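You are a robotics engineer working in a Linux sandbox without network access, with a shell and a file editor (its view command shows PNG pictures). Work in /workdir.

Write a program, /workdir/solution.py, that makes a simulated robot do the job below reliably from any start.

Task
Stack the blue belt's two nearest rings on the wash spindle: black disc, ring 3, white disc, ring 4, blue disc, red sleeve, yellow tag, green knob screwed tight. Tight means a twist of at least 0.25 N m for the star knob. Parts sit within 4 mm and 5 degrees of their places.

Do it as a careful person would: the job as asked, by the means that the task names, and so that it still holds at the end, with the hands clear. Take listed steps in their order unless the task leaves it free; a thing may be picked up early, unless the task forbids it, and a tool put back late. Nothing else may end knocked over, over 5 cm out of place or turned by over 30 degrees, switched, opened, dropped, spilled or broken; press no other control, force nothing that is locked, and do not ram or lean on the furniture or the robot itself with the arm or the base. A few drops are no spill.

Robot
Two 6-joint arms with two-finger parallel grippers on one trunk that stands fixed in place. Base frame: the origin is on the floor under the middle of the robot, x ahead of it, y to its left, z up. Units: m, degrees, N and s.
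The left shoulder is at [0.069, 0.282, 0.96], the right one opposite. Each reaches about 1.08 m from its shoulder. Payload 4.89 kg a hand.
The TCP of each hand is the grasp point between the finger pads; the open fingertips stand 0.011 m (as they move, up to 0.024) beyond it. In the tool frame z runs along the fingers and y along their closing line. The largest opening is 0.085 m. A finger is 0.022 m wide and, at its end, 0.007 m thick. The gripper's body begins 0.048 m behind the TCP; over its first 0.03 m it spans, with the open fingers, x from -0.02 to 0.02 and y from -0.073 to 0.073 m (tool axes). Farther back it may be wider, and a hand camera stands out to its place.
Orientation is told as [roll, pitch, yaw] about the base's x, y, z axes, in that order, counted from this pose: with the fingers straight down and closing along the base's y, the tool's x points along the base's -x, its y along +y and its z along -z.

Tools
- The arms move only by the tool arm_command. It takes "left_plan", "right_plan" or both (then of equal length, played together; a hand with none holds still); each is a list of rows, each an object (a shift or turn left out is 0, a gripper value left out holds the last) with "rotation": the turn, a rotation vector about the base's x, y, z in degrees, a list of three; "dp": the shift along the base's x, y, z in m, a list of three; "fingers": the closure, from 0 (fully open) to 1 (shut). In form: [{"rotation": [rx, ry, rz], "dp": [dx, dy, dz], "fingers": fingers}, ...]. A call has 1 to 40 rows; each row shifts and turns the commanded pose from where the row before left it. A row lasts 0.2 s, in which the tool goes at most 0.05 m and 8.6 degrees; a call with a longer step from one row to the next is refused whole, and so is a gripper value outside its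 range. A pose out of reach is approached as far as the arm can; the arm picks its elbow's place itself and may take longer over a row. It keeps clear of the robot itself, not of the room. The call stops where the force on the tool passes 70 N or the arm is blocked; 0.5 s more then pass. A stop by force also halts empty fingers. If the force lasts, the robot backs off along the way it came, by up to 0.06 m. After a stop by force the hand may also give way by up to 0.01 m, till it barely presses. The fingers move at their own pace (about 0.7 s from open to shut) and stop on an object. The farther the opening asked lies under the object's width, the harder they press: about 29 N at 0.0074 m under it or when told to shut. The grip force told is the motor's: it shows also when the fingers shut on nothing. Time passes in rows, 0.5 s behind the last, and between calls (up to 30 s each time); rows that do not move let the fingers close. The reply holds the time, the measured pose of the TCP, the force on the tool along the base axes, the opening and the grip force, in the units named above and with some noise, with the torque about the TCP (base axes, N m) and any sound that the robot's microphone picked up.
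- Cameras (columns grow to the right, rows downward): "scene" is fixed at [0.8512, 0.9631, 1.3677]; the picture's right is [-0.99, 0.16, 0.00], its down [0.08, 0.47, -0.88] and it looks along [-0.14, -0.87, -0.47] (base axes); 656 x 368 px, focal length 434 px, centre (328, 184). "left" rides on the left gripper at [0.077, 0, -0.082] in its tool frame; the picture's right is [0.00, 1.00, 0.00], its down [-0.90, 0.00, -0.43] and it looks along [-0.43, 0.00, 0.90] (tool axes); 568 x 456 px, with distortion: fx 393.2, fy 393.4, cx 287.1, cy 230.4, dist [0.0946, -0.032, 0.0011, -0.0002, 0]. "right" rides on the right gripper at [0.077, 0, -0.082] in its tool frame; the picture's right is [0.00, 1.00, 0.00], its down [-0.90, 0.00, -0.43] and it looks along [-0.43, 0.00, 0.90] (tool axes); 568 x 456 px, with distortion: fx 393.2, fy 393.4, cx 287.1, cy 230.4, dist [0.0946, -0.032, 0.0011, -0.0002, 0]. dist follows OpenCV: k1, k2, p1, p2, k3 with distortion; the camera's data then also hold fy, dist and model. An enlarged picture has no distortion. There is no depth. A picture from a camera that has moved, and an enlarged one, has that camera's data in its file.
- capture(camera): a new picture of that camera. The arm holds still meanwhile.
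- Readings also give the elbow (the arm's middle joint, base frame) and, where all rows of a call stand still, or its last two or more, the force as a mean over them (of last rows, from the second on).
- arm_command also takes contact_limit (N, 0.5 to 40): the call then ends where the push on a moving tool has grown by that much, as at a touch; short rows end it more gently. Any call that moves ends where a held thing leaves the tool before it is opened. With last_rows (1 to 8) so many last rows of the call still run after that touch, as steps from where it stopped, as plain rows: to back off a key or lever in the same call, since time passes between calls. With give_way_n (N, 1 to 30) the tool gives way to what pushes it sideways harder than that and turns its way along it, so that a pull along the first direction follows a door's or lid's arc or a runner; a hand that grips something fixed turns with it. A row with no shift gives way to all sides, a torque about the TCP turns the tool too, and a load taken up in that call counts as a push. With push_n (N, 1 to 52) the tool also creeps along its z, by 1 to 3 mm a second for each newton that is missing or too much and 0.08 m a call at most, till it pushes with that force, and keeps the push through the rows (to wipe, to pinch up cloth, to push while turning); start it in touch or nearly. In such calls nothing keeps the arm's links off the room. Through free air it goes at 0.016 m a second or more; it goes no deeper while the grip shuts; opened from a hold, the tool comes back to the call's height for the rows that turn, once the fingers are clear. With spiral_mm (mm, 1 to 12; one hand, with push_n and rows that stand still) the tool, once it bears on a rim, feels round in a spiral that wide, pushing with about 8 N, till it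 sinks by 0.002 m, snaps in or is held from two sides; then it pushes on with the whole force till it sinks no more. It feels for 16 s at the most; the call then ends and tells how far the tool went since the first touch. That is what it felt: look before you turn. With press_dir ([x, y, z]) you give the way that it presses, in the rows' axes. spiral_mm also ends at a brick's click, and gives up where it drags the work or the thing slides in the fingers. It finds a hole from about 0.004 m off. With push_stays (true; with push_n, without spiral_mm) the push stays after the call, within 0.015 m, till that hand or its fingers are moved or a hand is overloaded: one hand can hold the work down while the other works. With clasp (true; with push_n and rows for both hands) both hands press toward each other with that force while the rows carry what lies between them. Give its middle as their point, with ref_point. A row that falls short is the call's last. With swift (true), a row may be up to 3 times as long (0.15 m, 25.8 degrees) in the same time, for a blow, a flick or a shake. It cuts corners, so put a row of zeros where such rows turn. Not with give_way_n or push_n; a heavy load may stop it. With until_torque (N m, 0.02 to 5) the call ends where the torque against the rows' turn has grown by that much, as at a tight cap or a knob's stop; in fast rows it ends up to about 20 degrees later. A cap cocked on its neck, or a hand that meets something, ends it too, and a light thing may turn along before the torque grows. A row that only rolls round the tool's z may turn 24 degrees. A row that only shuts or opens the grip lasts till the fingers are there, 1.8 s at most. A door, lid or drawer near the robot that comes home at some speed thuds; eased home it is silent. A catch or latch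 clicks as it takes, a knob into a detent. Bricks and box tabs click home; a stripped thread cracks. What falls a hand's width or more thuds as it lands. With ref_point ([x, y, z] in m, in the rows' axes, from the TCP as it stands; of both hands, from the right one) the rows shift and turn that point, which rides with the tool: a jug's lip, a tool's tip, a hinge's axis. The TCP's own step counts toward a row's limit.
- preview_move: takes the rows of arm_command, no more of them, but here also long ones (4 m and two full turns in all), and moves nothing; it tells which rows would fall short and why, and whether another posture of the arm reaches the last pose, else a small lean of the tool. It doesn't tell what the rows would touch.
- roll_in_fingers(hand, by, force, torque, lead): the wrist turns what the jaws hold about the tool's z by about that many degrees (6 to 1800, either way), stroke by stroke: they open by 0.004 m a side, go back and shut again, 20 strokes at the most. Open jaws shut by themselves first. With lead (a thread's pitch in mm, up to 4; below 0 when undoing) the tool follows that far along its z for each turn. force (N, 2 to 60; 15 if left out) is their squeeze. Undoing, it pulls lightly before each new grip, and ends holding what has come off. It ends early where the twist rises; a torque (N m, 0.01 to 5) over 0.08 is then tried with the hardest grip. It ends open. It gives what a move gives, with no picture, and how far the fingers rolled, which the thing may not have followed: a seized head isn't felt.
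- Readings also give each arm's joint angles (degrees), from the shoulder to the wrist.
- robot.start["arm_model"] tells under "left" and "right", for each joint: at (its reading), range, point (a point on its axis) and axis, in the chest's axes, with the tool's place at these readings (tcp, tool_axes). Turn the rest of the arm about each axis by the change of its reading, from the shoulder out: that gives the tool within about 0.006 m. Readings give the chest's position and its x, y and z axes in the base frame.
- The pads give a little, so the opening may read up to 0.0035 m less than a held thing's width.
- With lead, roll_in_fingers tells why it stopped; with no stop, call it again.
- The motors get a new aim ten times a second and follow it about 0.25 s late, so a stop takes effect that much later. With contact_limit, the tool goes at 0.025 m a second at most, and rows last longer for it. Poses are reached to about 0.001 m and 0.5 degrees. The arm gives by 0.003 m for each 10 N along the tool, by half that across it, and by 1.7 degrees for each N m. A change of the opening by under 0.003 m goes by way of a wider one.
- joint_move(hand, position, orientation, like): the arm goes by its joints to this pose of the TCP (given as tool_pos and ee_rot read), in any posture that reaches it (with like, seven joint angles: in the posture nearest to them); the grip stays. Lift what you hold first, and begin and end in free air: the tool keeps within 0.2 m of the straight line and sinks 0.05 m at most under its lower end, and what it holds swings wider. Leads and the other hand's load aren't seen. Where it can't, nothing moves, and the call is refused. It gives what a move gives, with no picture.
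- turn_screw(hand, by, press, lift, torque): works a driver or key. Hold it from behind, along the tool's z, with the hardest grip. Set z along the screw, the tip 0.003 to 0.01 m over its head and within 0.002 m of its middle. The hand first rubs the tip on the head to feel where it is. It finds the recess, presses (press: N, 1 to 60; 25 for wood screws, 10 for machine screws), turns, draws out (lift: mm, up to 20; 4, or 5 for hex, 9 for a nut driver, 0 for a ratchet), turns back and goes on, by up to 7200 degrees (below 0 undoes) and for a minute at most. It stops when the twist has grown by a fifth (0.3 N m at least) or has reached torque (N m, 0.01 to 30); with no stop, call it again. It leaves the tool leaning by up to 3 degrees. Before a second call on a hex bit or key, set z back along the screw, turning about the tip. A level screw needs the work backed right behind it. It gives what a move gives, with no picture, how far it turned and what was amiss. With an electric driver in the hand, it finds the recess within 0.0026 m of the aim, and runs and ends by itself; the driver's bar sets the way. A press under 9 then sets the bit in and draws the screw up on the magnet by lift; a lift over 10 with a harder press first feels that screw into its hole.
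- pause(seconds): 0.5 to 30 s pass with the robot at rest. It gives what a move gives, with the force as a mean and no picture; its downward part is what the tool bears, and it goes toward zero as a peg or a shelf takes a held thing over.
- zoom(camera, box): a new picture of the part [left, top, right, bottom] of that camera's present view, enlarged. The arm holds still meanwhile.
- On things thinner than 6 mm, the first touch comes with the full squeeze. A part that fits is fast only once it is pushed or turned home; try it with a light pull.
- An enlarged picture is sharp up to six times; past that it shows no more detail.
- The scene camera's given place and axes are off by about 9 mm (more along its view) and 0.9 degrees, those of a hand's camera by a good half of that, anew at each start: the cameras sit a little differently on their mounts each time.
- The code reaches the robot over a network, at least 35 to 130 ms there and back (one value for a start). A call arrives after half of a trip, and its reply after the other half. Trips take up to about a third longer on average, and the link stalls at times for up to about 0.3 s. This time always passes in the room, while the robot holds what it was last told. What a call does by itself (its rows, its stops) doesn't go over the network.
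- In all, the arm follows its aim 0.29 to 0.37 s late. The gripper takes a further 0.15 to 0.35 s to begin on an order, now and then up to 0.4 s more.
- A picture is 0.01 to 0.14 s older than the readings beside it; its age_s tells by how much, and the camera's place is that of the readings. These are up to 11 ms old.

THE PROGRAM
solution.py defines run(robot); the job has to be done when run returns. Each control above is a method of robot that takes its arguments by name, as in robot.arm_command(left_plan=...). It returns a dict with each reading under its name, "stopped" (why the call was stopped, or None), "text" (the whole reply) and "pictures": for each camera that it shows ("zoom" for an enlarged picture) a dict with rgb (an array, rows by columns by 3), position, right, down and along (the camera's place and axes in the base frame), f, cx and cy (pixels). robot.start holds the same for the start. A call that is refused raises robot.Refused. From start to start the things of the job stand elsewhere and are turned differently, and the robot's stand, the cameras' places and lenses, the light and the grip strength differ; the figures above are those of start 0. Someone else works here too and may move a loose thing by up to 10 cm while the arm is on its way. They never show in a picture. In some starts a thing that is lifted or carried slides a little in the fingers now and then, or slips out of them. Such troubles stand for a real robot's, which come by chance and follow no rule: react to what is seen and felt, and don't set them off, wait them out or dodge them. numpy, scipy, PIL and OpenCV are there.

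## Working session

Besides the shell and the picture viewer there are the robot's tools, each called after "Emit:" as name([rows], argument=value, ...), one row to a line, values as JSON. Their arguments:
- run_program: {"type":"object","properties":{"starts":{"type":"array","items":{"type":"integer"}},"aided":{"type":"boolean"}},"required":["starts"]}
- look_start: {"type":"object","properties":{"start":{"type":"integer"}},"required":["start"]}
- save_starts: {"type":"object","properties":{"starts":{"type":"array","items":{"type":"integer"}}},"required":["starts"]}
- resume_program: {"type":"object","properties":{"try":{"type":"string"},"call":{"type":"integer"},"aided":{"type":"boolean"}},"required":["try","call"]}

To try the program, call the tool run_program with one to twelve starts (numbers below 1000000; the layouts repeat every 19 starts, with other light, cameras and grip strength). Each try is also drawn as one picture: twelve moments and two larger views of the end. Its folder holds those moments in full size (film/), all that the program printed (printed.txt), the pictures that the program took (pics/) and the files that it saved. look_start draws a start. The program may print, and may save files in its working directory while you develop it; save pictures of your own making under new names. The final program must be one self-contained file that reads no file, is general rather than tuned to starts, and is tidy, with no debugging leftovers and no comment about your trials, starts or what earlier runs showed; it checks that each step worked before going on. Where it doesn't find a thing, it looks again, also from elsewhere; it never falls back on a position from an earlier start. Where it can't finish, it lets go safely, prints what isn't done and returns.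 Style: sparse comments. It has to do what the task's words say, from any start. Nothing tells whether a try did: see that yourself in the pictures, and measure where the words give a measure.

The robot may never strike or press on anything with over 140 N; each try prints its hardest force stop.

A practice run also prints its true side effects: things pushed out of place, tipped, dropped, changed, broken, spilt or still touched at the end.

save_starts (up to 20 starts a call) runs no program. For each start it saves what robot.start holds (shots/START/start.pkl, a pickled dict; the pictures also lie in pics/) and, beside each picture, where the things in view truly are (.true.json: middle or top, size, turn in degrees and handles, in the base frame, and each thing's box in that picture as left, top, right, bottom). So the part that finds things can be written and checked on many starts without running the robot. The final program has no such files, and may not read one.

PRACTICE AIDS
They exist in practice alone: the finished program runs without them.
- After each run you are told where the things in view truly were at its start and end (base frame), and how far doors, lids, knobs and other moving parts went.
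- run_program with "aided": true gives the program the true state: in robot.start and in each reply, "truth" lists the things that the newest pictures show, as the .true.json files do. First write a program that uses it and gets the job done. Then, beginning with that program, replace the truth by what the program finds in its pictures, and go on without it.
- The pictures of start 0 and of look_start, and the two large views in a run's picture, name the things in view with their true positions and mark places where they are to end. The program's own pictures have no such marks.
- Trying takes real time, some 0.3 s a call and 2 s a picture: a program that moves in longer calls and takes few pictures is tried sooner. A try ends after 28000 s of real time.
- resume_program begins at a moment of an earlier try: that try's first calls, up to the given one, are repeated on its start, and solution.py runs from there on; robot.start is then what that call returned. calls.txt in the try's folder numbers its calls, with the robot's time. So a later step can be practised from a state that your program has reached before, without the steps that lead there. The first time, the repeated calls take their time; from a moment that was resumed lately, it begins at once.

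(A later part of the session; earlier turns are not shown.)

```bash
cd /workdir; wc -l src/*.py dev/*; cat src/a_shapes.py src/b_vision.py
```

```text
  180 src/a_shapes.py
  210 src/b_vision.py
  152 src/c_arm.py
   70 src/d_reading.py
  116 src/e_cell.py
  184 src/f_survey.py
  235 src/g_job.py
   31 dev/base.py
    8 dev/build.sh
   91 dev/collect.py
   26 dev/gripview.py
   33 dev/hook.py
   57 dev/kin.py
   14 dev/m1.py
   36 dev/m2.py
   11 dev/m3.py
   41 dev/m4.py
   13 dev/m5.py
    9 dev/mont.py
   44 dev/off.py
   23 dev/rims.py
   21 dev/t1.py
   16 dev/t10.py
   16 dev/t2.py
   13 dev/t3.py
    8 dev/t5.py
   11 dev/t6.py
    6 dev/t7.py
   25 dev/t8.py
    7 dev/t9.py
   29 dev/vis0.py
   17 dev/x1.py
   30 dev/x2.py
 1783 total
"""Stacks discs, rings, sleeve and tag on the wash spindle and screws the star knob tight."""
from functools import lru_cache
from itertools import combinations, product

import cv2
import numpy as np
from scipy.optimize import least_squares
from scipy.spatial.transform import Rotation

MM = 0.001
UP = np.array([0.0, 0.0, 1.0])
FINGERS_DOWN = np.diag([-1.0, 1.0, -1.0])
FULL_OPENING = 0.085
CAMERA_PLACE = np.array([0.077, 0.0, -0.082])
CAMERA_AXIS = np.array([-0.43, 0.0, 0.903])
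USUAL_BENCH_HEIGHT = 0.8
BELT_HEIGHT = 80 * MM
SPINDLE_HEIGHT = 149 * MM
SHOULDER_HEIGHT = 128 * MM
PLATE = np.array([59.7, 44.7, 19.3]) * MM


class Retry(Exception):
    """A step failed in a way that another attempt may mend."""


class GiveUp(Exception):
    """The job cannot be finished."""


def unit(v):
    return v / np.linalg.norm(v, axis=-1, keepdims=True)


def turn(rotvec):
    return Rotation.from_rotvec(rotvec).as_matrix()


def rotvec(matrix):
    return Rotation.from_matrix(matrix).as_rotvec()


def spin(degrees):
    c, s = np.cos(np.radians(degrees)), np.sin(np.radians(degrees))
    return np.array([[c, -s, 0], [s, c, 0], [0, 0, 1]])


def attitude(yaw, tilt):
    """Tool axes. A positive tilt raises the camera's side; the fingers then point to yaw + 180."""
    return spin(yaw) @ turn([0, np.radians(tilt), 0]) @ FINGERS_DOWN


def apart(a, b):
    return float(np.hypot(a[0] - b[0], a[1] - b[1]))


def slant(axis):
    return float(np.degrees(np.arccos(np.clip(axis[2], -1, 1))))


def circle(radius, z, count):
    a = np.linspace(0, 2 * np.pi, count, endpoint=False)
    return (np.c_[radius * np.cos(a), radius * np.sin(a), np.full(count, z)],
            np.c_[-np.sin(a), np.cos(a), np.zeros(count)])


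def plate_outline(count):
    along = np.linspace(-0.95, 0.95, count)
    points, tangents = [], []
    for axis, side in product((0, 1), (-1, 1)):
        edge = np.tile([side, side, 1.0], (count, 1))
        edge[:, axis] = along
        points.append(edge * PLATE)
        tangents.append(np.tile(np.eye(3)[axis], (count, 1)))
    return np.vstack(points), np.vstack(tangents)


class Shape:
    """A turned part in mm: visible rims (r, z) and solid walls (r, z0, z1, bore)."""

    def __init__(self, rims, walls, colour=None, width=0, finger_height=0, tilts=None, plate=False):
        self.rims, self.walls = np.array(rims) * MM, np.array(walls) * MM
        self.colour, self.tilts, self.plate = colour, tilts, plate
        self.width, self.finger_height = width * MM, finger_height * MM
        self.span = min(self.width + 16 * MM, FULL_OPENING)
        self.radius, self.height = self.walls[:, 0].max(), self.walls[:, 2].max()

    def hides(self, points, eye):
        ray = eye - points
        rise = np.where(abs(ray[:, 2]) < 1e-6, 1e-6, ray[:, 2])
        nearest = -(points * ray)[:, :2].sum(1) / ((ray[:, :2] ** 2).sum(1) + 1e-12)
        hidden = np.zeros(len(points), bool)
        for radius, low, high, bore in self.walls:
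            ends = (np.array([[low + 0.4 * MM], [high - 0.4 * MM]]) - points[:, 2]) / rise
            t0, t1 = np.maximum(ends.min(0), 0), ends.max(0)
            r0, r1, least = (np.linalg.norm((points + ray * t[:, None])[:, :2], axis=1)
                             for t in (t0, t1, np.clip(nearest, t0, np.maximum(t0, t1))))
            hidden |= (t1 > t0) & (least < radius - 0.5 * MM) & (np.maximum(r0, r1) > bore + 0.5 * MM)
        return hidden

    def edges(self, eye):
        """Points and tangents of the edges seen from eye, in the part's own axes."""
        curves = [circle(r, z, int(24 + r * 1400)) for r, z in self.rims]
        for radius, low, high, _ in self.walls:
            if high - low > 15 * MM and np.hypot(*eye[:2]) > 1.5 * radius:
                z = np.arange(low + 2 * MM, high - MM, 3 * MM)
                for side in (-1, 1):
                    a = np.arctan2(eye[1], eye[0]) + side * np.arccos(radius / np.hypot(*eye[:2]))
                    curves.append((np.outer(z, UP) + [radius * np.cos(a), radius * np.sin(a), 0],
                                   np.tile(UP, (len(z), 1))))
        if self.plate:
            curves.append(plate_outline(30))
        points, tangents = map(np.vstack, zip(*curves))
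        seen = ~self.hides(points, eye)
        return points[seen], tangents[seen]

    def hull(self):
        return np.vstack([circle(r, z, 20)[0] for r, low, high, _ in self.walls for z in (low, high)])


# The hand's possible tilts and their merits. Low on the spindle only a tilted hand clears the shaft.
TILTED = {45: 0, 40: -0.3, 50: -0.3, 55: -0.6}
ANY_TILT = {45: 0, 0: -0.5}
RING = Shape([(40, 25.7), (38, 26), (40, 0.3)], [(40, 0, 26, 29)], "steel", 80, 7, TILTED)
SHAPES = {
    "black disc": Shape([(8.5, 18), (25.2, 18), (28, 15.2), (35, 6), (35, 0), (8.4, 0)],
                        [(35, 0, 6, 8.4), (28, 6, 15, 8.4), (25, 15, 18, 8.4)], "black", 56, 7.3, TILTED),
    "ring 3": RING,
    "white disc": Shape([(10.5, 30), (8.4, 28), (25.2, 30), (28, 27.2), (35, 18), (35, 12), (8.4, 2)],
                        [(28, 0, 12, 8.4), (35, 12, 18, 8.4), (28, 18, 27, 8.4), (25, 27, 30, 10.5)],
                        "white", 56, 19.3, TILTED),
    "ring 4": RING,
    "blue disc": Shape([(8.5, 32), (19.3, 32), (35, 18), (35, 12), (8.5, 2)],
                       [(28, 0, 12, 8.4), (35, 12, 18, 8.4), (20, 18, 31.5, 8.4)], "blue", 40, 20, ANY_TILT),
    "red sleeve": Shape([(10, 20), (8.4, 18.5), (13.9, 20), (13.9, 0), (8.4, 1.5)],
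                        [(14, 0, 20, 8.4)], "red", 28, 4, ANY_TILT),
    "yellow tag": Shape([(8.4, 10), (23.9, 10), (23.9, 0), (8.4, 0)], [(24, 0, 10, 8.4)], "yellow", 48, 1.8, ANY_TILT),
    "green knob": Shape([(5.3, 22), (17.4, 22), (19.8, 10)], [(20, 0, 10, 5), (17.4, 10, 22, 5)], "green", 39.5, 5, {0: 0}),
}
SEATS = dict(zip(SHAPES, np.array([20, 26, 40, 58, 72, 104, 124, 134]) * MM))
RINGS = ("ring 3", "ring 4")
KNOB = "green knob"
BENCH_PARTS = [name for name in SHAPES if name not in RINGS]


@lru_cache(None)
def spindle_shape(stacked=()):
    rims = [(4, 149), (5, 147.6), (7.9, 127.5), (8, 20)]
    walls = [(7.9, 20, 127.5, 0), (4.9, 127.5, 148, 0)]
    for name in stacked:
        seat = SEATS[name] / MM
        rims += [(r, z + seat) for r, z in SHAPES[name].rims / MM if r > 12]
        walls += [(r, low + seat, high + seat, bore) for r, low, high, bore in SHAPES[name].walls / MM]
    return Shape(rims, walls, plate=True)


def fingertip(opening):
    """How far the fingertips stand beyond the TCP; the linkage carries them forward as they shut."""
    return 0.011 + 0.93 * (np.sqrt(0.057 ** 2 - (opening / 2 - 0.0047) ** 2) - 0.0427)


def finger_boxes(opening):
    y, z = opening / 2, fingertip(opening)
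    boxes = [((-0.011, y, z - 0.038), (0.011, y + 0.0075, z)),
             ((-0.011, y + 0.007, z - 0.04), (0.011, y + 0.015, z - 0.007)),
             ((-0.016, y + 0.001, z - 0.058), (0.016, y + 0.031, z - 0.038))]
    return [np.array(box) * [1, side, 1] for box in boxes for side in (-1, 1)]


@lru_cache(None)
def hand_balls(opening_mm):
    """The hand as balls (x, y, z, radius) in tool axes; the fingers' have no radius."""
    balls = []
    for low, high in finger_boxes(opening_mm * MM):
        balls += [(*p, 0) for p in product(*(np.linspace(a, b, int(abs(b - a) / 0.011) + 2) for a, b in zip(low, high)))]
    balls += [(0, y, z, 0.018) for y in np.linspace(-0.056, 0.056, 9) for z in (-0.064, -0.085)]
    balls += [(-0.042, y, z, 0.015) for y in (-0.008, 0.008) for z in (-0.094, -0.112)]
    balls += [(0.082, 0, -0.1, 0.019), (0.055, 0, -0.116, 0.01), (0, 0, -0.125, 0.042), (0, 0, -0.16, 0.042)]
    balls += [(0, 0, z, 0.05) for z in (-0.2, -0.242, -0.27)]
    return np.array(balls)
class View:
    """A hand camera's picture; its pose follows the arm's present estimate of the camera's mount."""

    def __init__(self, picture, arm):
        self.arm, self.rgb = arm, picture["rgb"]
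        self.tool_pos, self.tool_rot, self.opening = arm.pos, arm.rot, arm.opening
        self.given_pos = np.array(picture["position"], float)
        self.given_rot = turn(rotvec(np.column_stack([picture[k] for k in ("right", "down", "along")])))
        self.focal = np.array([picture["f"], picture.get("fy", picture["f"])])
        self.centre = np.array([picture["cx"], picture["cy"]])
        self.distortion = picture.get("dist", np.zeros(5))
        self.image = cv2.GaussianBlur(np.sqrt(self.rgb.astype(np.float32) / 255 + 0.01), (0, 0), 0.7)
        self.mask_fingers()

    def pose(self, mount=None):
        mount = self.arm.mount if mount is None else mount
        return self.given_pos + self.given_rot @ mount[:3], self.given_rot @ turn(mount[3:])

    def project(self, points, mount=None):
        pos, rot = self.pose(mount)
        q = (points - pos) @ rot
        depth = np.maximum(q[..., 2], 0.005)
        x, y = np.clip(q[..., 0] / depth, -1.3, 1.3), np.clip(q[..., 1] / depth, -1.1, 1.1)
        k1, k2, p1, p2, k3 = self.distortion
        r2 = x * x + y * y
        k = 1 + r2 * (k1 + r2 * (k2 + r2 * k3))
        return np.stack([x * k + 2 * p1 * x * y + p2 * (r2 + 2 * x * x),
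                         y * k + p1 * (r2 + 2 * y * y) + 2 * p2 * x * y], -1) * self.focal + self.centre

    def mask_fingers(self):
        self.free = np.zeros(self.rgb.shape[:2], np.uint8)
        self.free[3:-3, 3:-3] = 1
        for low, high in finger_boxes(self.opening):
            corners = np.array(list(product(*zip(low, high))))
            self.mask(self.tool_pos + corners @ self.tool_rot.T, 3 if self.arm.calibrated else 25)

    def mask(self, points, margin):
        outline = cv2.convexHull(self.project(points).round().astype(np.int32))
        cv2.fillConvexPoly(self.free, outline, 0)
        cv2.polylines(self.free, [outline], True, 0, 2 * margin)

    def sample(self, pixels, image=None):
        grid = pixels.astype(np.float32).reshape(len(pixels), -1, 2)
        values = cv2.remap(self.image if image is None else image, grid, None, cv2.INTER_LINEAR)
        return values.reshape(pixels.shape[:-1] + values.shape[2:])

    def sees(self, points):
        return self.sample(self.project(points), self.free) > 0

    def covers(self, shape, pos):
        return self.sees(pos + shape.hull()).mean()

    def pixel_size(self, point):
        pos, rot = self.pose()
        return max((point - pos) @ rot[:, 2], 0.05) / self.focal[0]

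    def colour(self, points):
        points = points[self.sees(points)]
        if len(points) < 6:
            return None
        return np.median(self.sample(self.project(points), self.rgb), axis=0) + 4.0

    def flatten(self, centre, half, step):
        """The level square round centre as if seen from above: pixels to sample and their x, y."""
        offsets = np.arange(-round(half / step), round(half / step) + 1) * step
        x, y = np.meshgrid(centre[0] + offsets, centre[1] + offsets)
        return self.project(np.dstack([x, y, np.full_like(x, centre[2])])), x, y


def edge_field(view, centre, half, step):
    """Edge strength on a level plane as cosine and sine of twice the edge's direction."""
    pixels, x, y = view.flatten(centre, half, step)
    blur = 0.5 * step / view.pixel_size(centre)
    image = cv2.GaussianBlur(view.image, (0, 0), blur) if blur > 0.7 else view.image
    flat = view.sample(pixels, image)
    gx, gy = cv2.Sobel(flat, -1, 1, 0, scale=0.125), cv2.Sobel(flat, -1, 0, 1, scale=0.125)
    power = (gx * gx + gy * gy).sum(2) + 1e-10
    weight = view.sample(pixels, view.free) / (np.sqrt(power) * (np.sqrt(power) + 0.02))
    return ((gx * gx - gy * gy).sum(2) * weight, (2 * gx * gy).sum(2) * weight), x, y


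def correlate(field, points, tangents, step):
    reach = int(abs(points[:, :2]).max() / step) + 3
    cells = (points[:, :2] / step).round().astype(int) + reach
    total = 0
    for part, weight in zip(field, (tangents[:, 1] ** 2 - tangents[:, 0] ** 2, -2 * tangents[:, 0] * tangents[:, 1])):
        kernel = np.zeros((2 * reach + 1,) * 2, np.float32)
        np.add.at(kernel, (cells[:, 1], cells[:, 0]), weight / len(points))
        total = total + cv2.filter2D(part, -1, kernel, borderType=cv2.BORDER_CONSTANT)
    return total


def scan(view, shape, centre, reach, count=1, yaws=range(0, 180, 4)):
    """The best places (score, position, axes) for an upright shape within reach of centre."""
    step = 1.4 * MM if reach > 0.05 else max(0.6 * MM, view.pixel_size(centre))
    if shape.plate:
        field, x, y = edge_field(view, centre + UP * PLATE[2], reach + 0.08, step)
        points, tangents = plate_outline(100)
        score, yaw = np.full(x.shape, -1.0), np.zeros(x.shape)
        for angle in yaws:
            trial = correlate(field, points @ spin(angle).T, tangents @ spin(angle).T, step)
            yaw[trial > score] = angle
            score = np.maximum(score, trial)
    else:
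        rims = [(r, z) for r, z in shape.rims if z > 3 * MM]
        score = 0
        for r, z in rims:
            field, x, y = edge_field(view, centre + UP * z, reach + shape.radius + 3 * MM, step)
            score = score + correlate(field, *circle(r, 0, 240), step) / len(rims)
        yaw = np.zeros(x.shape)
    score[np.maximum(abs(x - centre[0]), abs(y - centre[1])) > reach] = -1
    found = []
    for _ in range(count):
        best = np.unravel_index(score.argmax(), score.shape)
        found.append((score[best], np.array([x[best], y[best], centre[2]]), spin(yaw[best])))
        score[np.hypot(x - x[best], y - y[best]) < 0.02] = -1
    return found


def trace(view, points, tangents, width):
    """For each model point the nearest strong edge across it: pixel, normal, offset and strength."""
    pixels = view.project(points)
    along = unit(view.project(points + 1e-4 * tangents) - pixels + 1e-9)
    normal = along[:, ::-1] * [1, -1]
    offsets = np.arange(-width - 1, width + 1.01, 0.5)
    line = pixels[:, None] + normal[:, None] * offsets[:, None]
    profile = sum(view.sample(line + along[:, None] * k) for k in (-1, 0, 1)) / 3
    slope = np.linalg.norm(profile[:, 2:] - profile[:, :-2], axis=2)
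    before, here, after, offsets = slope[:, :-2], slope[:, 1:-1], slope[:, 2:], offsets[2:-2]
    peaks = here * ((here >= before) & (here >= after))
    i = np.argmax(peaks / (peaks + 0.03) * np.exp(-0.5 * (offsets / width) ** 2), axis=1)
    k = np.arange(len(i))
    bend = np.minimum(before[k, i] - 2 * here[k, i] + after[k, i], -1e-6)
    offset = offsets[i] + 0.25 * np.clip((before[k, i] - after[k, i]) / bend, -1, 1)
    return pixels, normal, offset, peaks[k, i]


class Sight:
    """A fitted pose; support is the share of the expected edges that the picture bears out."""

    def __init__(self, pos, rot, support=0.0):
        self.pos, self.rot, self.support = pos, rot, support


def fit(view, shape, pos, rot, slack, basis=np.eye(3), widths=(3, 2, 2, 1.5, 1.5)):
    """Fits the shape's edges. slack: how far it may shift (mm) along and turn (degrees) about basis."""
    sigma = np.r_[np.array(slack[:3]) * MM, np.radians(slack[3:])] + 1e-7
    origin = pos + rot[:, 2] * (0 if shape.plate else shape.height / 2)
    delta = np.zeros(6)

    def posed(d):
        twist = turn(basis @ d[3:])
        return origin + basis @ d[:3] + twist @ (pos - origin), twist @ rot

    for width in widths:
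        p, r = posed(delta)
        local, tangents = shape.edges((view.pose()[0] - p) @ r)
        seen = view.sees(p + local @ r.T)
        if seen.sum() < 30:
            return Sight(pos, rot)
        local, tangents = local[seen], tangents[seen]
        pixels, normal, offset, strength = trace(view, p + local @ r.T, tangents @ r.T, width)
        moved = [posed(delta + 1e-5 * e) for e in np.eye(6)]
        jacobian = np.column_stack([((view.project(q + local @ s.T) - pixels) * normal).sum(1) for q, s in moved]) / 1e-5
        change = np.zeros(6)
        for _ in range(4):
            weight = strength / (strength + 0.02) / (1 + ((offset - jacobian @ change) / (0.3 * width)) ** 2) ** 2
            change = np.linalg.solve(jacobian.T * weight @ jacobian + np.diag(sigma ** -2),
                                     jacobian.T @ (weight * offset) - delta / sigma ** 2)
        delta += change
    tolerance = max(0.7, 0.35 * MM / view.pixel_size(pos))
    borne = (abs(offset - jacobian @ change) < tolerance) & (strength > 0.012)
    return Sight(*posed(delta), borne.sum() / max(len(borne), 0.5 * len(seen)))


def colour_name(rgb):
    hue, saturation, _ = cv2.cvtColor(np.float32([[rgb / rgb.max()]]), cv2.COLOR_RGB2HSV)[0, 0]
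    if saturation < 0.24:
        return "grey"
    return "red" if hue < 25 or hue > 320 else "yellow" if hue < 85 else "green" if hue < 175 else "blue"


def colour_matches(view, shape, sight):
    radius, _, top, bore = shape.walls[-1]
    face = view.colour(sight.pos + circle((radius + bore) / 2 + MM, top, 40)[0] @ sight.rot.T)
    around = view.colour(np.vstack([sight.pos + circle(shape.radius + d, 0, 40)[0] for d in (0.012, 0.022)]))
    if face is None or around is None:
        return False
    if shape.colour in ("black", "white"):
        return colour_name(face / around) == "grey" and (face.sum() > around.sum()) == (shape.colour == "white")
    if shape.colour == "steel":
        return colour_name(face) in ("grey", "blue", "yellow") and face.min() > 0.55 * face.max()
    return colour_name(face / around if colour_name(around) == "grey" else face) == shape.colour


def find(view, shape, centre, reach, yaws=range(0, 180, 4)):
    """All upright things of this shape within reach of centre, the best first."""
    height = 0.3 if view.arm.calibrated else 10
    slack = (5, 5, height, 0, 0, 3 if shape.plate else 0)
    sights = []
    for score, pos, rot in scan(view, shape, centre, reach, 5 if reach > 0.05 else 1, yaws):
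        if score > 0.1:
            sight = fit(view, shape, pos, rot, slack)
            if sight.support > 0.45 and (shape.plate or colour_matches(view, shape, sight)):
                sights.append(sight)
    return sorted(sights, key=lambda s: -s.support)


def yaws_near(rot, spread):
    return np.degrees(np.arctan2(rot[1, 0], rot[0, 0])) + np.arange(-spread, spread + 1, 2)
```

```bash
cd /workdir; cat src/c_arm.py src/d_reading.py
```

```text
class Pose:
    def __init__(self, pos, yaw, tilt):
        self.pos, self.yaw, self.tilt = np.array(pos, float), yaw, tilt
        self.rot, self.level = attitude(yaw, tilt), spin(yaw)

    def moved(self, shift):
        return Pose(self.pos + shift, self.yaw, self.tilt)

    def backed(self, back, up):
        return self.moved(self.level @ [back, 0, up])

    def at_height(self, z):
        return self.moved(UP * (z - self.pos[2]))


def viewpoint(target, distance, yaw, tilt):
    """The tool pose from which the hand's camera looks at target."""
    return Pose(target - attitude(yaw, tilt) @ (CAMERA_PLACE + distance * CAMERA_AXIS), yaw, tilt)


def grasp_pose(shape, pos, yaw, tilt):
    """The fingers' lowest edge lies on the part's axis, finger_height above its bottom."""
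    edge = [-0.011 if tilt else 0, 0, fingertip(shape.width)]
    return Pose(pos + UP * shape.finger_height - attitude(yaw, tilt) @ edge, yaw, tilt)


class Arm:
    def __init__(self, robot, side):
        self.robot, self.side = robot, side
        model = robot.start["arm_model"][side]
        points, axes = np.array(model["point"]) + robot.start["chest position"], np.array(model["axis"])
        self.base = np.r_[points[0, :2], points[1, 2]]
        self.upper, self.fore = (np.linalg.norm(np.cross(points[b] - points[a], axes[1])) for a, b in ((1, 3), (3, 4)))
        self.link = abs((points[6] - points[5]) @ axes[5])
        self.tool = abs((np.array(model["tcp"]) - model["point"][5]) @ axes[6])
        self.offset = (points[5] - self.base) @ axes[1]
        self.rest = Pose([0.35, np.sign(self.base[1]) * 0.62, 1.2], 0, 0)
        self.mount, self.calibrated = np.zeros(6), False
        self.read(robot.start)

    def read(self, reply):
        self.pos, self.force = (np.array(reply[f"{self.side}_{key}"]) for key in ("tool_pos", "force"))
        self.rot = Rotation.from_euler("xyz", reply[f"{self.side}_ee_rot"], degrees=True).as_matrix() @ FINGERS_DOWN
        self.opening = reply[f"{self.side}_opening"]
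        yaw = np.degrees(np.arctan2(-self.rot[0, 1], self.rot[1, 1]))
        fingers = self.rot[:, 2] @ spin(yaw)
        self.pose = Pose(self.pos, yaw, np.degrees(np.arctan2(-fingers[0], -fingers[2])))
        return reply

    def heading(self, point):
        d = point - self.base
        return np.degrees(np.arctan2(d[1], d[0]) - np.arcsin(np.clip(self.offset / np.hypot(*d[:2]), -1, 1)))

    def posture(self, pose):
        """The last joint's angle, the reach to spare, the yaw without a wrap, and the forearm's and wrist's joints."""
        wrist = pose.pos - self.tool * pose.rot[:, 2]
        heading = self.heading(wrist)
        out, side = spin(heading).T[:2]
        link = -unit(np.cross(pose.rot[:, 2], side))
        roll = np.degrees(np.arctan2(np.cross(link, pose.rot[:, 0]) @ pose.rot[:, 2], link @ pose.rot[:, 0]))
        knuckle = wrist + self.link * link
        end = knuckle - self.offset * side
        span = np.linalg.norm(end - self.base)
        rise = np.arctan2(end[2] - self.base[2], (end - self.base) @ out) + np.arccos(
            np.clip((self.upper ** 2 + span ** 2 - self.fore ** 2) / (2 * self.upper * span), -1, 1))
        elbow = self.base + self.upper * (np.cos(rise) * out + np.sin(rise) * UP)
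        yaw = pose.yaw + 360 * round((heading - roll - pose.yaw) / 360)
        return roll, self.upper + self.fore - span, yaw, (elbow, end, knuckle, wrist)

    def reaches(self, pose):
        roll, spare, _, _ = self.posture(pose)
        return abs(roll) < 168 and 3 * MM < spare < 0.56 and pose.pos[0] > 0.3

    def within_reach(self, pose):
        for _ in range(80):
            if self.posture(pose)[1] > 2 * MM:
                break
            pose = pose.moved(unit((self.base - pose.pos) * [1, 1, 0]) * 8 * MM)
        return pose

    def balls(self, pose, opening):
        hand = hand_balls(round(opening / MM))
        joints = self.posture(pose)[3]
        links = np.vstack([np.linspace(a, b, n) for a, b, n in zip(joints, joints[1:], (10, 4, 4))])
        return np.vstack([np.c_[pose.pos + hand[:, :3] @ pose.rot.T, hand[:, 3]],
                          np.c_[links, np.full(len(links), 0.055)]])

    def path(self, start, goal):
        """Poses along the straight way, turning so that the last joint stays within its range."""
        first, last = self.posture(start)[2], self.posture(goal)[2]
        count = int(max(np.linalg.norm(goal.pos - start.pos) / 0.04, np.hypot(last - first, goal.tilt - start.tilt) / 8))
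        poses = []
        for t in np.arange(1, count + 1) / (count + 1):
            pose = self.within_reach(Pose(start.pos + t * (goal.pos - start.pos), first + t * (last - first),
                                          start.tilt + t * (goal.tilt - start.tilt)))
            for _ in range(20):
                roll, _, yaw, _ = self.posture(pose)
                if abs(roll) < 171 and abs(yaw - pose.yaw) < 1:
                    break
                pose = Pose(pose.pos, pose.yaw + 2 * np.sign(self.heading(pose.pos) - pose.yaw), pose.tilt)
            poses.append(pose)
        return poses + [goal]

    def play(self, rows, **options):
        """Runs the rows; returns why they were stopped, or None."""
        for i in range(0, len(rows), 40):
            reply = self.read(self.robot.arm_command(**{f"{self.side}_plan": rows[i:i + 40]}, **options))
            if reply["stopped"]:
                return reply["stopped"]
        return None

    def rows(self, goals, step):
        rows, pos, rot = [], self.pos, self.rot
        for start, goal in zip([self.pose, *goals], goals):
            for pose in self.path(start, goal):
                shift, twist = pose.pos - pos, np.degrees(rotvec(pose.rot @ rot.T))
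                count = int(max(np.linalg.norm(shift) / step, np.linalg.norm(twist) / 8.3)) + 1
                rows += [{"dp": (shift / count).tolist(), "rotation": (twist / count).tolist()}] * count
                pos, rot = pose.pos, pose.rot
        return rows

    def move(self, *goals, step=0.045):
        stopped = self.play(self.rows(goals, step) + [{"dp": [0, 0, 0]}])
        if stopped or np.linalg.norm(self.pos - goals[-1].pos) > 8 * MM:
            raise Retry(stopped or f"the {self.side} hand did not arrive")

    def settle(self, goal, tolerance=0.6 * MM):
        for _ in range(4):
            error = (self.pos - goal.pos) * [1, 1, 0.7]
            if np.linalg.norm(error) < tolerance and np.linalg.norm(rotvec(self.rot @ goal.rot.T)) < 0.007:
                break
            self.move(goal, step=0.01)

    def feel(self, goal, step, force):
        """Moves until it touches something; tells whether it did."""
        return bool(self.play(self.rows([goal], step), contact_limit=force))

    def set_fingers(self, opening):
        self.play([{"fingers": float(np.clip(1 - opening / FULL_OPENING, 0, 1))}])

    def holds(self, shape):
        return -4.5 * MM < self.opening - shape.width < 2.5 * MM

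    def look(self):
        return View(self.robot.capture(camera=self.side)["pictures"][self.side], self)

    def look_closer(self, view, points):
        pixels = view.project(points)
        size = np.array(view.free.shape[::-1])
        low, high = np.clip(pixels.min(0) - 12, 0, size - 60), np.clip(pixels.max(0) + 12, 60, size)
        box = [*low.astype(int).tolist(), *np.maximum(high, low + 60).astype(int).tolist()]
        return View(self.robot.zoom(camera=self.side, box=box)["pictures"]["zoom"], self)
STROKES = {
    "ring 3": [[(-0.2, 0.1), (0.02, 0), (0.17, 0.17), (0.1, 0.3), (-0.07, 0.46), (0.1, 0.6), (0.21, 0.72),
                (0.13, 0.91), (0, 1), (-0.2, 0.91)]],
    "ring 4": [[(0.04, 0), (-0.23, 0.65), (0.23, 0.64)], [(0.11, 0.29), (0.09, 1)]],
}


def find_belt(view, height):
    """The middle of the blue belt's near end, with x along the belt."""
    pixels, x, y = view.flatten(np.r_[view.pose()[0][:2] + [0.2, 0], height], 0.4, 2 * MM)
    red, green, blue = view.sample(pixels, view.rgb).astype(float).transpose(2, 0, 1)
    mask = (blue > 1.5 * red + 8) & (blue > 1.3 * green) & (view.sample(pixels, view.free) > 0)
    _, labels, stats, _ = cv2.connectedComponentsWithStats(
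        cv2.morphologyEx(mask.astype(np.uint8), cv2.MORPH_CLOSE, np.ones((5, 5))))
    if len(stats) < 2:
        return None
    largest = labels == 1 + stats[1:, cv2.CC_STAT_AREA].argmax()
    corners = cv2.boxPoints(cv2.minAreaRect(np.float32(np.c_[x[largest], y[largest]] / MM))) * MM
    short, long = sorted((corners[1] - corners[0], corners[2] - corners[1]), key=np.linalg.norm)
    if not 0.1 < np.linalg.norm(short) < 0.145 or np.linalg.norm(long) < 0.22:
        return None
    long = long * np.sign(long @ corners.mean(0))
    end = np.r_[corners.mean(0) - long / 2, height]
    if not view.sees(end[None] - 0.02 * np.r_[unit(long), 0])[0]:
        return None
    return Sight(end, spin(np.degrees(np.arctan2(long[1], long[0]))))


def unroll_wall(view, pos, other):
    """The ink on the side of a ring that faces the camera, upright, at two pixels a millimetre."""
    eye = view.pose()[0]
    facing = np.arctan2(*(eye - pos)[1::-1])
    a, z = np.meshgrid(facing + np.arange(-100, 101) / 80, np.arange(49, 2, -1) * 0.5 * MM)
    points = pos + np.dstack([RING.radius * np.cos(a), RING.radius * np.sin(a), z])
    grey = view.sample(view.project(points), view.rgb).astype(np.float32).mean(2) + 4
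    ink = 1 - grey / cv2.morphologyEx(cv2.GaussianBlur(grey, (0, 0), 1), cv2.MORPH_CLOSE, np.ones((9, 9)))
    ink[~view.sees(points)] = 0
    ink[RING.hides(points.reshape(-1, 3) - other, eye - other).reshape(ink.shape)] = 0
    return cv2.GaussianBlur(np.clip(ink, 0, 0.5), (0, 0), 1.2)


def digit_score(ink, digit):
    """How well the strokes of the digit, in any likely size and slant, match the ink."""
    ink, best = cv2.copyMakeBorder(ink, 8, 8, 0, 0, cv2.BORDER_CONSTANT), 0.0
    for height, width, slope in product((30, 34, 38, 42), (0.85, 1, 1.2), (-0.15, 0, 0.15)):
        template = np.zeros((height + 10, 36), np.uint8)
        for x, y in (np.array(stroke).T for stroke in STROKES[digit]):
            line = np.c_[18 + height * (width * x + slope * (y - 0.5)), 5 + height * y]
            cv2.polylines(template, [np.int32(line * 8)], False, 255, 2, cv2.LINE_AA, 3)
        template = cv2.GaussianBlur(np.float32(template), (0, 0), 1.5)
        best = max(best, cv2.matchTemplate(ink, template, cv2.TM_CCOEFF_NORMED).max())
    return best


def calibrate(arm, sightings, places, bench, bench_doubt):
    """Adjusts the camera's mount, the things' places and the bench's height to the sightings.

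    A sighting is (view, name, height above the bench, pixel)."""
    names = sorted({name for _, name, _, _ in sightings})

    def misfit(x):
        spots = dict(zip(names, x[7:].reshape(-1, 2)))
        errors = [view.project(np.r_[spots[name], x[6] + height], x[:6]) - pixel for view, name, height, pixel in sightings]
        return np.r_[np.ravel(errors), x[:3] / 0.04, x[3:6] / 0.08, 0.4 * (x[6] - bench) / bench_doubt]

    x = np.r_[arm.mount, bench, np.ravel([places[name][:2] for name in names])]
    for scale in (4, 0.6):
        x = least_squares(misfit, x, loss="cauchy", f_scale=scale, x_scale=MM).x
    arm.mount = x[:6]
    return {name: np.r_[xy, x[6]] for name, xy in zip(names, x[7:].reshape(-1, 2))}, np.median(abs(misfit(x)))
```

```bash
cd /workdir; cat src/e_cell.py src/f_survey.py
```

```text
# The fixed machinery, in mm from the middle of the blue belt's near end: x from, x to, y from, y to, height.
END_STOP = (-14, -2, -72, 73, 96)
SENSORS = [(20, 46, 72, 85, 103), (22, 46, -75, -69, 102)]
CONVEYORS = [(-14, 900, -74, 76, 80), (68, 900, 166, 282, 98), (68, 900, -220, -80, 83)]
TRAY_AND_SCALE = (-18, 900, 312, 850, 36)
BINS = (-30, 900, 830, 1200, 300)
MACHINERY = np.array([END_STOP, *SENSORS, *CONVEYORS, TRAY_AND_SCALE, BINS]) * MM


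def distance_outside(*excess):
    """The distance to a box or post, from how far a point lies outside each of its bounds."""
    excess = np.array(excess)
    return np.linalg.norm(np.maximum(excess, 0), axis=0) + np.minimum(excess.max(0), 0)


class Cell:
    """What is known of the bench and of the things on it."""

    def __init__(self):
        self.bench = USUAL_BENCH_HEIGHT
        self.belt = self.spindle = None
        self.parts, self.stacked, self.spots = {}, (), []

    def seat(self, name):
        return self.spindle.pos + UP * SEATS[name]

    def machinery_gap(self, points, tops=MACHINERY[:, 4]):
        x, y = ((points - self.belt.pos) @ self.belt.rot).T[:2, :, None]
        x0, x1, y0, y1, _ = MACHINERY.T
        return distance_outside(np.maximum(x0 - x, x - x1), np.maximum(y0 - y, y - y1),
                                points[:, 2:] - self.bench - tops).min(1)

    def spindle_gap(self, points):
        x, y, z = ((points - self.spindle.pos) @ self.spindle.rot).T
        gaps = [distance_outside(abs(x) - PLATE[0], abs(y) - PLATE[1], z - PLATE[2])]
        gaps += [distance_outside(np.hypot(x, y) - r, z - top) for r, _, top, _ in spindle_shape(self.stacked).walls]
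        return np.min(gaps, axis=0)

    def parts_gap(self, points, without):
        gaps = [distance_outside(np.hypot(*(points - part.pos).T[:2]) - SHAPES[name].radius,
                                 points[:, 2] - part.pos[2] - SHAPES[name].height)
                for name, part in self.parts.items() if name != without]
        return np.min([np.ones(len(points)), *gaps], axis=0)

    def clearance(self, balls, name=None, at_work=None):
        """The least gap round the balls. Fingers at_work may come close to the bench, the belt or the spindle."""
        points, radius = balls[:, :3], balls[:, 3]
        exempt = (radius == 0) * float(at_work is not None)
        machinery = self.machinery_gap(points)
        if at_work == "belt":
            lowered = np.where(MACHINERY[:, 4] == BELT_HEIGHT, 0, MACHINERY[:, 4])
            machinery = np.where(exempt, self.machinery_gap(points, lowered), machinery)
        gaps = [points[:, 2] - self.bench + exempt, machinery, self.parts_gap(points, name),
                self.spindle_gap(points) + exempt * (at_work == "spindle")]
        return (np.min(gaps, axis=0) - radius).min()

    def on_open_bench(self, pos):
        return self.machinery_gap(np.r_[pos[:2], self.bench][None])[0] > 0.005

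    def on_belt(self, pos):
        along, across, _ = (pos - self.belt.pos) @ self.belt.rot
        return 0.02 < along < 0.55 and abs(across) < 0.06

    def front_margin(self, pos):
        """How far pos lies behind the foremost spot that is known to be on the bench."""
        return max((pos - spot) @ self.belt.rot[:, 0] for spot in self.spots)

    def free_spots(self, name):
        """Places between known spots of the bench, the roomiest first."""
        spots = np.array([a + t * (b - a) for a, b in combinations(self.spots, 2) for t in np.linspace(0, 1, 7)])
        room = np.min([self.machinery_gap(spots), self.spindle_gap(spots), self.parts_gap(spots, name)], axis=0)
        merit = np.minimum(room, 0.09) + np.minimum([self.front_margin(spot) for spot in spots], 0.06)
        return [spots[i] for i in np.argsort(-merit) if room[i] > SHAPES[name].radius + 0.015]


def staging_pose(seated, name):
    """Beside and above the spindle's tip, where the camera sees it past the part."""
    return seated.backed(0.04 + 0.07 * min(seated.tilt, 45) / 45, SPINDLE_HEIGHT - SEATS[name] + 0.02)


def stances(cell, arm, name, pos, tilt, place):
    """(merit, last joint's angle, yaw) of each way in which the arm can take or set the part at pos."""
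    shape, found = SHAPES[name], []
    for yaw in range(-180, 180, 5):
        pose = grasp_pose(shape, pos, yaw, tilt)
        rise = SPINDLE_HEIGHT - SEATS[name] + 0.015 if place == "spindle" else 0.05
        if not (arm.reaches(pose) and arm.reaches(pose.backed(0, rise))):
            continue
        gap = cell.clearance(arm.balls(pose, shape.span), name, place)
        roll, spare, _, _ = arm.posture(pose)
        merit = 2 * min(gap / 0.02, 1) ** 0.5 if gap > 2 * MM else -np.inf
        merit += 0.5 * min(spare / 0.04, 1) - 0.02 * max(abs(roll) - 155, 0)
        if place == "spindle":
            staging = staging_pose(pose, name)
            merit += 8 * min(cell.front_margin(staging.pos) - 0.05, 0) if arm.reaches(staging) else -np.inf
        if merit > -np.inf:
            found.append((merit, roll, yaw))
    return found


class Plan:
    def __init__(self, merit, arm, tilt, take_yaw, set_yaw):
        self.merit, self.arm, self.tilt, self.take_yaw, self.set_yaw = merit, arm, tilt, take_yaw, set_yaw


def plan_transfer(cell, arms, name, source, target=None):
    """The best way to carry the part from source to target, or to the spindle; None if there is none."""
    plans = []
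    for arm, (tilt, bonus) in product(arms, SHAPES[name].tilts.items()):
        takes = stances(cell, arm, name, source, tilt, "belt" if cell.on_belt(source) else "bench")
        if takes:
            sets = stances(cell, arm, name, *((cell.seat(name), tilt, "spindle") if target is None
                                              else (target, tilt, "bench")))
            plans += [Plan(bonus + a[0] + b[0] - 0.004 * abs(a[1] - b[1]), arm, tilt, a[2], b[2])
                      for a, b in product(takes, sets)]
    return max(plans, key=lambda plan: plan.merit, default=None)
SPINDLE = "spindle"
BENCH_VIEWS = [(0.6, 0.42), (0.6, 0.16), (0.6, -0.1), (0.6, -0.36), (0.75, -0.23), (0.5, -0.23), (0.75, 0.03),
               (0.5, 0.03), (0.75, 0.29), (0.5, 0.29), (0.6, 0.62), (0.6, -0.56)]
BELT_VIEWS = [(0.8, -0.27), (0.92, -0.27), (0.7, -0.27), (0.8, -0.1), (0.8, -0.44), (0.8, 0.1)]
# Swing from the arm's heading, tilt, distance, and how far the aim lies back and aside.
CALIBRATION_VIEWS = [(-135, 50, 0.32, 0.03, 0.09), (-120, 45, 0.31, 0.03, -0.09), (-70, -15, 0.36, 0, 0),
                     (0, 25, 0.45, 0.04, 0.12), (0, 25, 0.3, 0.03, -0.08), (70, -15, 0.36, 0, 0),
                     (120, 45, 0.31, 0.03, 0.09), (135, 50, 0.32, 0.03, -0.09)]


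class Scout:
    """Moves one arm at a time and keeps the cell's model up to date."""

    def __init__(self, robot):
        self.robot, self.cell = robot, Cell()
        self.arms = [Arm(robot, side) for side in ("left", "right")]

    @property
    def safe_height(self):
        return self.cell.bench + SPINDLE_HEIGHT + 0.055

    def travel(self, arm, goal):
        """Goes up, across above everything, and down, once the other arm has made room."""
        for other in self.arms:
            if other is not arm and apart(other.pos, other.rest.pos) > 0.01:
                self.fly(other, other.rest)
        self.fly(arm, goal)

    def fly(self, arm, goal):
        up, over = (arm.within_reach(pose.at_height(max(self.safe_height, pose.pos[2]))) for pose in (arm.pose, goal))
        arm.move(up, over, goal)

    def nearest_arm(self, point):
        return min(self.arms, key=lambda arm: apart(arm.base, point))

    def look_at(self, target, distance=0.47, yaw=0, tilt=15, arm=None):
        arm = arm or self.nearest_arm(target)
        self.travel(arm, arm.within_reach(viewpoint(target, distance, yaw, tilt)))
        return arm.look()

    def shape(self, name):
        return spindle_shape(self.cell.stacked) if name == SPINDLE else SHAPES[name]

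    def survey(self):
        cell = self.cell
        for arm in self.arms:
            arm.set_fingers(FULL_OPENING)
        self.survey_belt()
        found = self.survey_bench([SPINDLE, *BENCH_PARTS])
        for arm in self.arms:
            self.calibrate_camera(arm, found)
        cell.spindle = found.pop(SPINDLE)
        cell.parts = found
        cell.spots = [sight.pos for sight in (cell.spindle, *found.values())]
        self.survey_rings()

    def survey_belt(self):
        height = self.cell.bench + BELT_HEIGHT
        for x, y in BELT_VIEWS:
            self.cell.belt = find_belt(self.look_at(np.array([x, y, height]), 0.44, 0, -5), height)
            if self.cell.belt:
                return
        raise GiveUp("the blue belt was not found")

    def survey_bench(self, names):
        found = {}
        for x, y in BENCH_VIEWS:
            target = np.array([x, y, self.cell.bench])
            view = self.look_at(target)
            for name in names:
                shape = self.shape(name)
                for sight in find(view, shape, target, 0.3):
                    sight.support *= view.covers(shape, sight.pos)
                    best = found[name].support if name in found else 0.4
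                    if sight.support > best and self.cell.on_open_bench(sight.pos):
                        found[name] = sight
            if len(found) == len(names) and min(sight.support for sight in found.values()) > 0.5:
                break
        missing = [name for name in names if name not in found]
        if missing:
            raise GiveUp(f"not found on the bench: {', '.join(missing)}")
        return found

    def calibrate_camera(self, arm, found):
        """Looks at the same things from all round to learn how the camera sits on the hand."""
        for count in (2, 3, 4):
            nearest = sorted(found.values(), key=lambda sight: apart(sight.pos, arm.base))[:count]
            target = np.mean([sight.pos for sight in nearest], axis=0) + 0.02 * UP
            views = []
            for swing, tilt, distance, back, aside in CALIBRATION_VIEWS:
                yaw = arm.heading(target) + swing
                views.append(self.look_at(target + spin(yaw) @ [back, aside, 0], distance, yaw, tilt, arm))
            for reach in (0.03, 0.006):
                sightings = [item for view in views for name in found for item in self.sightings(view, name, found, reach)]
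                names = [name for _, name, _, _ in sightings]
                sightings = [item for item in sightings if names.count(item[1]) > 1]
                if len(sightings) < 10:
                    break
                doubt = MM if any(other.calibrated for other in self.arms if other is not arm) else 0.02
                places, error = calibrate(arm, sightings, {name: found[name].pos for name in found}, self.cell.bench, doubt)
                for name, pos in places.items():
                    found[name].pos, self.cell.bench = pos, pos[2]
                for sight in found.values():
                    sight.pos[2] = self.cell.bench
                arm.calibrated = error < 0.8
            if arm.calibrated:
                return
            found.update(self.survey_bench(list(found)))
        raise GiveUp(f"the {arm.side} camera could not be calibrated")

    def sightings(self, view, name, found, reach):
        shape, known = self.shape(name), found[name]
        if view.covers(shape, known.pos) < 0.8:
            return []
        for sight in find(view, shape, known.pos, reach, yaws_near(known.rot, 4)):
            known.rot = sight.rot
            heights = (PLATE[2], SPINDLE_HEIGHT) if shape.plate else (shape.height,)
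            return [(view, name, h, view.project(sight.pos + h * UP)) for h in heights]
        return []

    def survey_rings(self):
        cell = self.cell
        height = cell.bench + BELT_HEIGHT
        for along, yaw in ((0.12, 0), (0.2, 35), (0.2, -35), (0.3, 0)):
            target = np.r_[(cell.belt.pos + along * cell.belt.rot[:, 0])[:2], height]
            view = self.look_at(target, 0.4, yaw, 0)
            cell.belt = find_belt(view, height) or cell.belt
            rings = [ring for ring in find(view, RING, target, 0.3) if cell.on_belt(ring.pos)]
            rings = sorted(rings, key=lambda ring: ring.pos @ cell.belt.rot[:, 0])[:2]
            if len(rings) == 2 and apart(rings[0].pos, rings[1].pos) > 0.075:
                cell.parts.update(zip(RINGS, self.in_numbered_order(rings)))
                return
        raise GiveUp("two rings were not found on the blue belt")

    def in_numbered_order(self, rings):
        """Reads the numbers on the rings' sides; one of them settles both."""
        for yaw, index in product((0, 55, -55, 100, -100), (0, 1)):
            ring, other = rings[index], rings[1 - index]
            view = self.look_at(ring.pos, 0.33, yaw, -12)
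            view = view.arm.look_closer(view, ring.pos + RING.hull())
            sight = fit(view, RING, ring.pos, ring.rot, (3, 3, 0.5, 0, 0, 0), widths=(10, 6, 4, 3))
            scores = [digit_score(unroll_wall(view, sight.pos, other.pos), name) for name in RINGS]
            if max(scores) > 0.78 and max(scores) - min(scores) > 0.1:
                return (ring, other) if scores[0] > scores[1] else (other, ring)
        print("The rings' numbers could not be read; they are taken in their order on the belt.")
        return rings

    def refresh(self, view, target):
        """Notes the things that have moved. Returns the names of those seen and whether any has moved."""
        cell, seen, changed = self.cell, set(), False
        for name, known in [(SPINDLE, cell.spindle), *cell.parts.items()]:
            shape = self.shape(name)
            sights = find(view, shape, known.pos, 0.01, yaws_near(known.rot, 4))
            if not sights:
                sights = self.search_view(view, name, target)
            if sights:
                seen.add(name)
                if apart(sights[0].pos, known.pos) > 5 * MM or abs(sights[0].pos[2] - known.pos[2]) > 5 * MM:
                    known.pos, known.rot, changed = sights[0].pos, sights[0].rot, True
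        return seen, changed

    def search_view(self, view, name, target):
        cell, shape = self.cell, self.shape(name)
        sights = [sight for sight in find(view, shape, np.r_[target[:2], cell.bench], 0.22)
                  if cell.on_open_bench(sight.pos)]
        if name in RINGS:
            sights += [sight for sight in find(view, shape, np.r_[target[:2], cell.belt.pos[2]], 0.22)
                       if cell.on_belt(sight.pos)]
        others = [part.pos for other, part in cell.parts.items() if other != name and SHAPES[other] is shape]
        others += [] if name == SPINDLE else [cell.spindle.pos]
        return [sight for sight in sights if sight.support * view.covers(shape, sight.pos) > 0.5
                and all(apart(sight.pos, pos) > 0.04 for pos in others)]

    def locate(self, name):
        """Looks for a thing round where it was last seen, then all over the bench."""
        cell = self.cell
        last = (cell.spindle if name == SPINDLE else cell.parts[name]).pos
        heading = self.nearest_arm(last).heading(last)
        views = [(last, 0.4, heading + swing) for swing in (0, 70, -70)]
        views += [(np.array([x, y, cell.bench]), 0.47, 0) for x, y in BENCH_VIEWS + BELT_VIEWS[:2]]
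        for target, distance, yaw in views:
            if name in self.refresh(self.look_at(target, distance, yaw), target)[0]:
                return
        raise GiveUp(f"the {name} was not found again")
```

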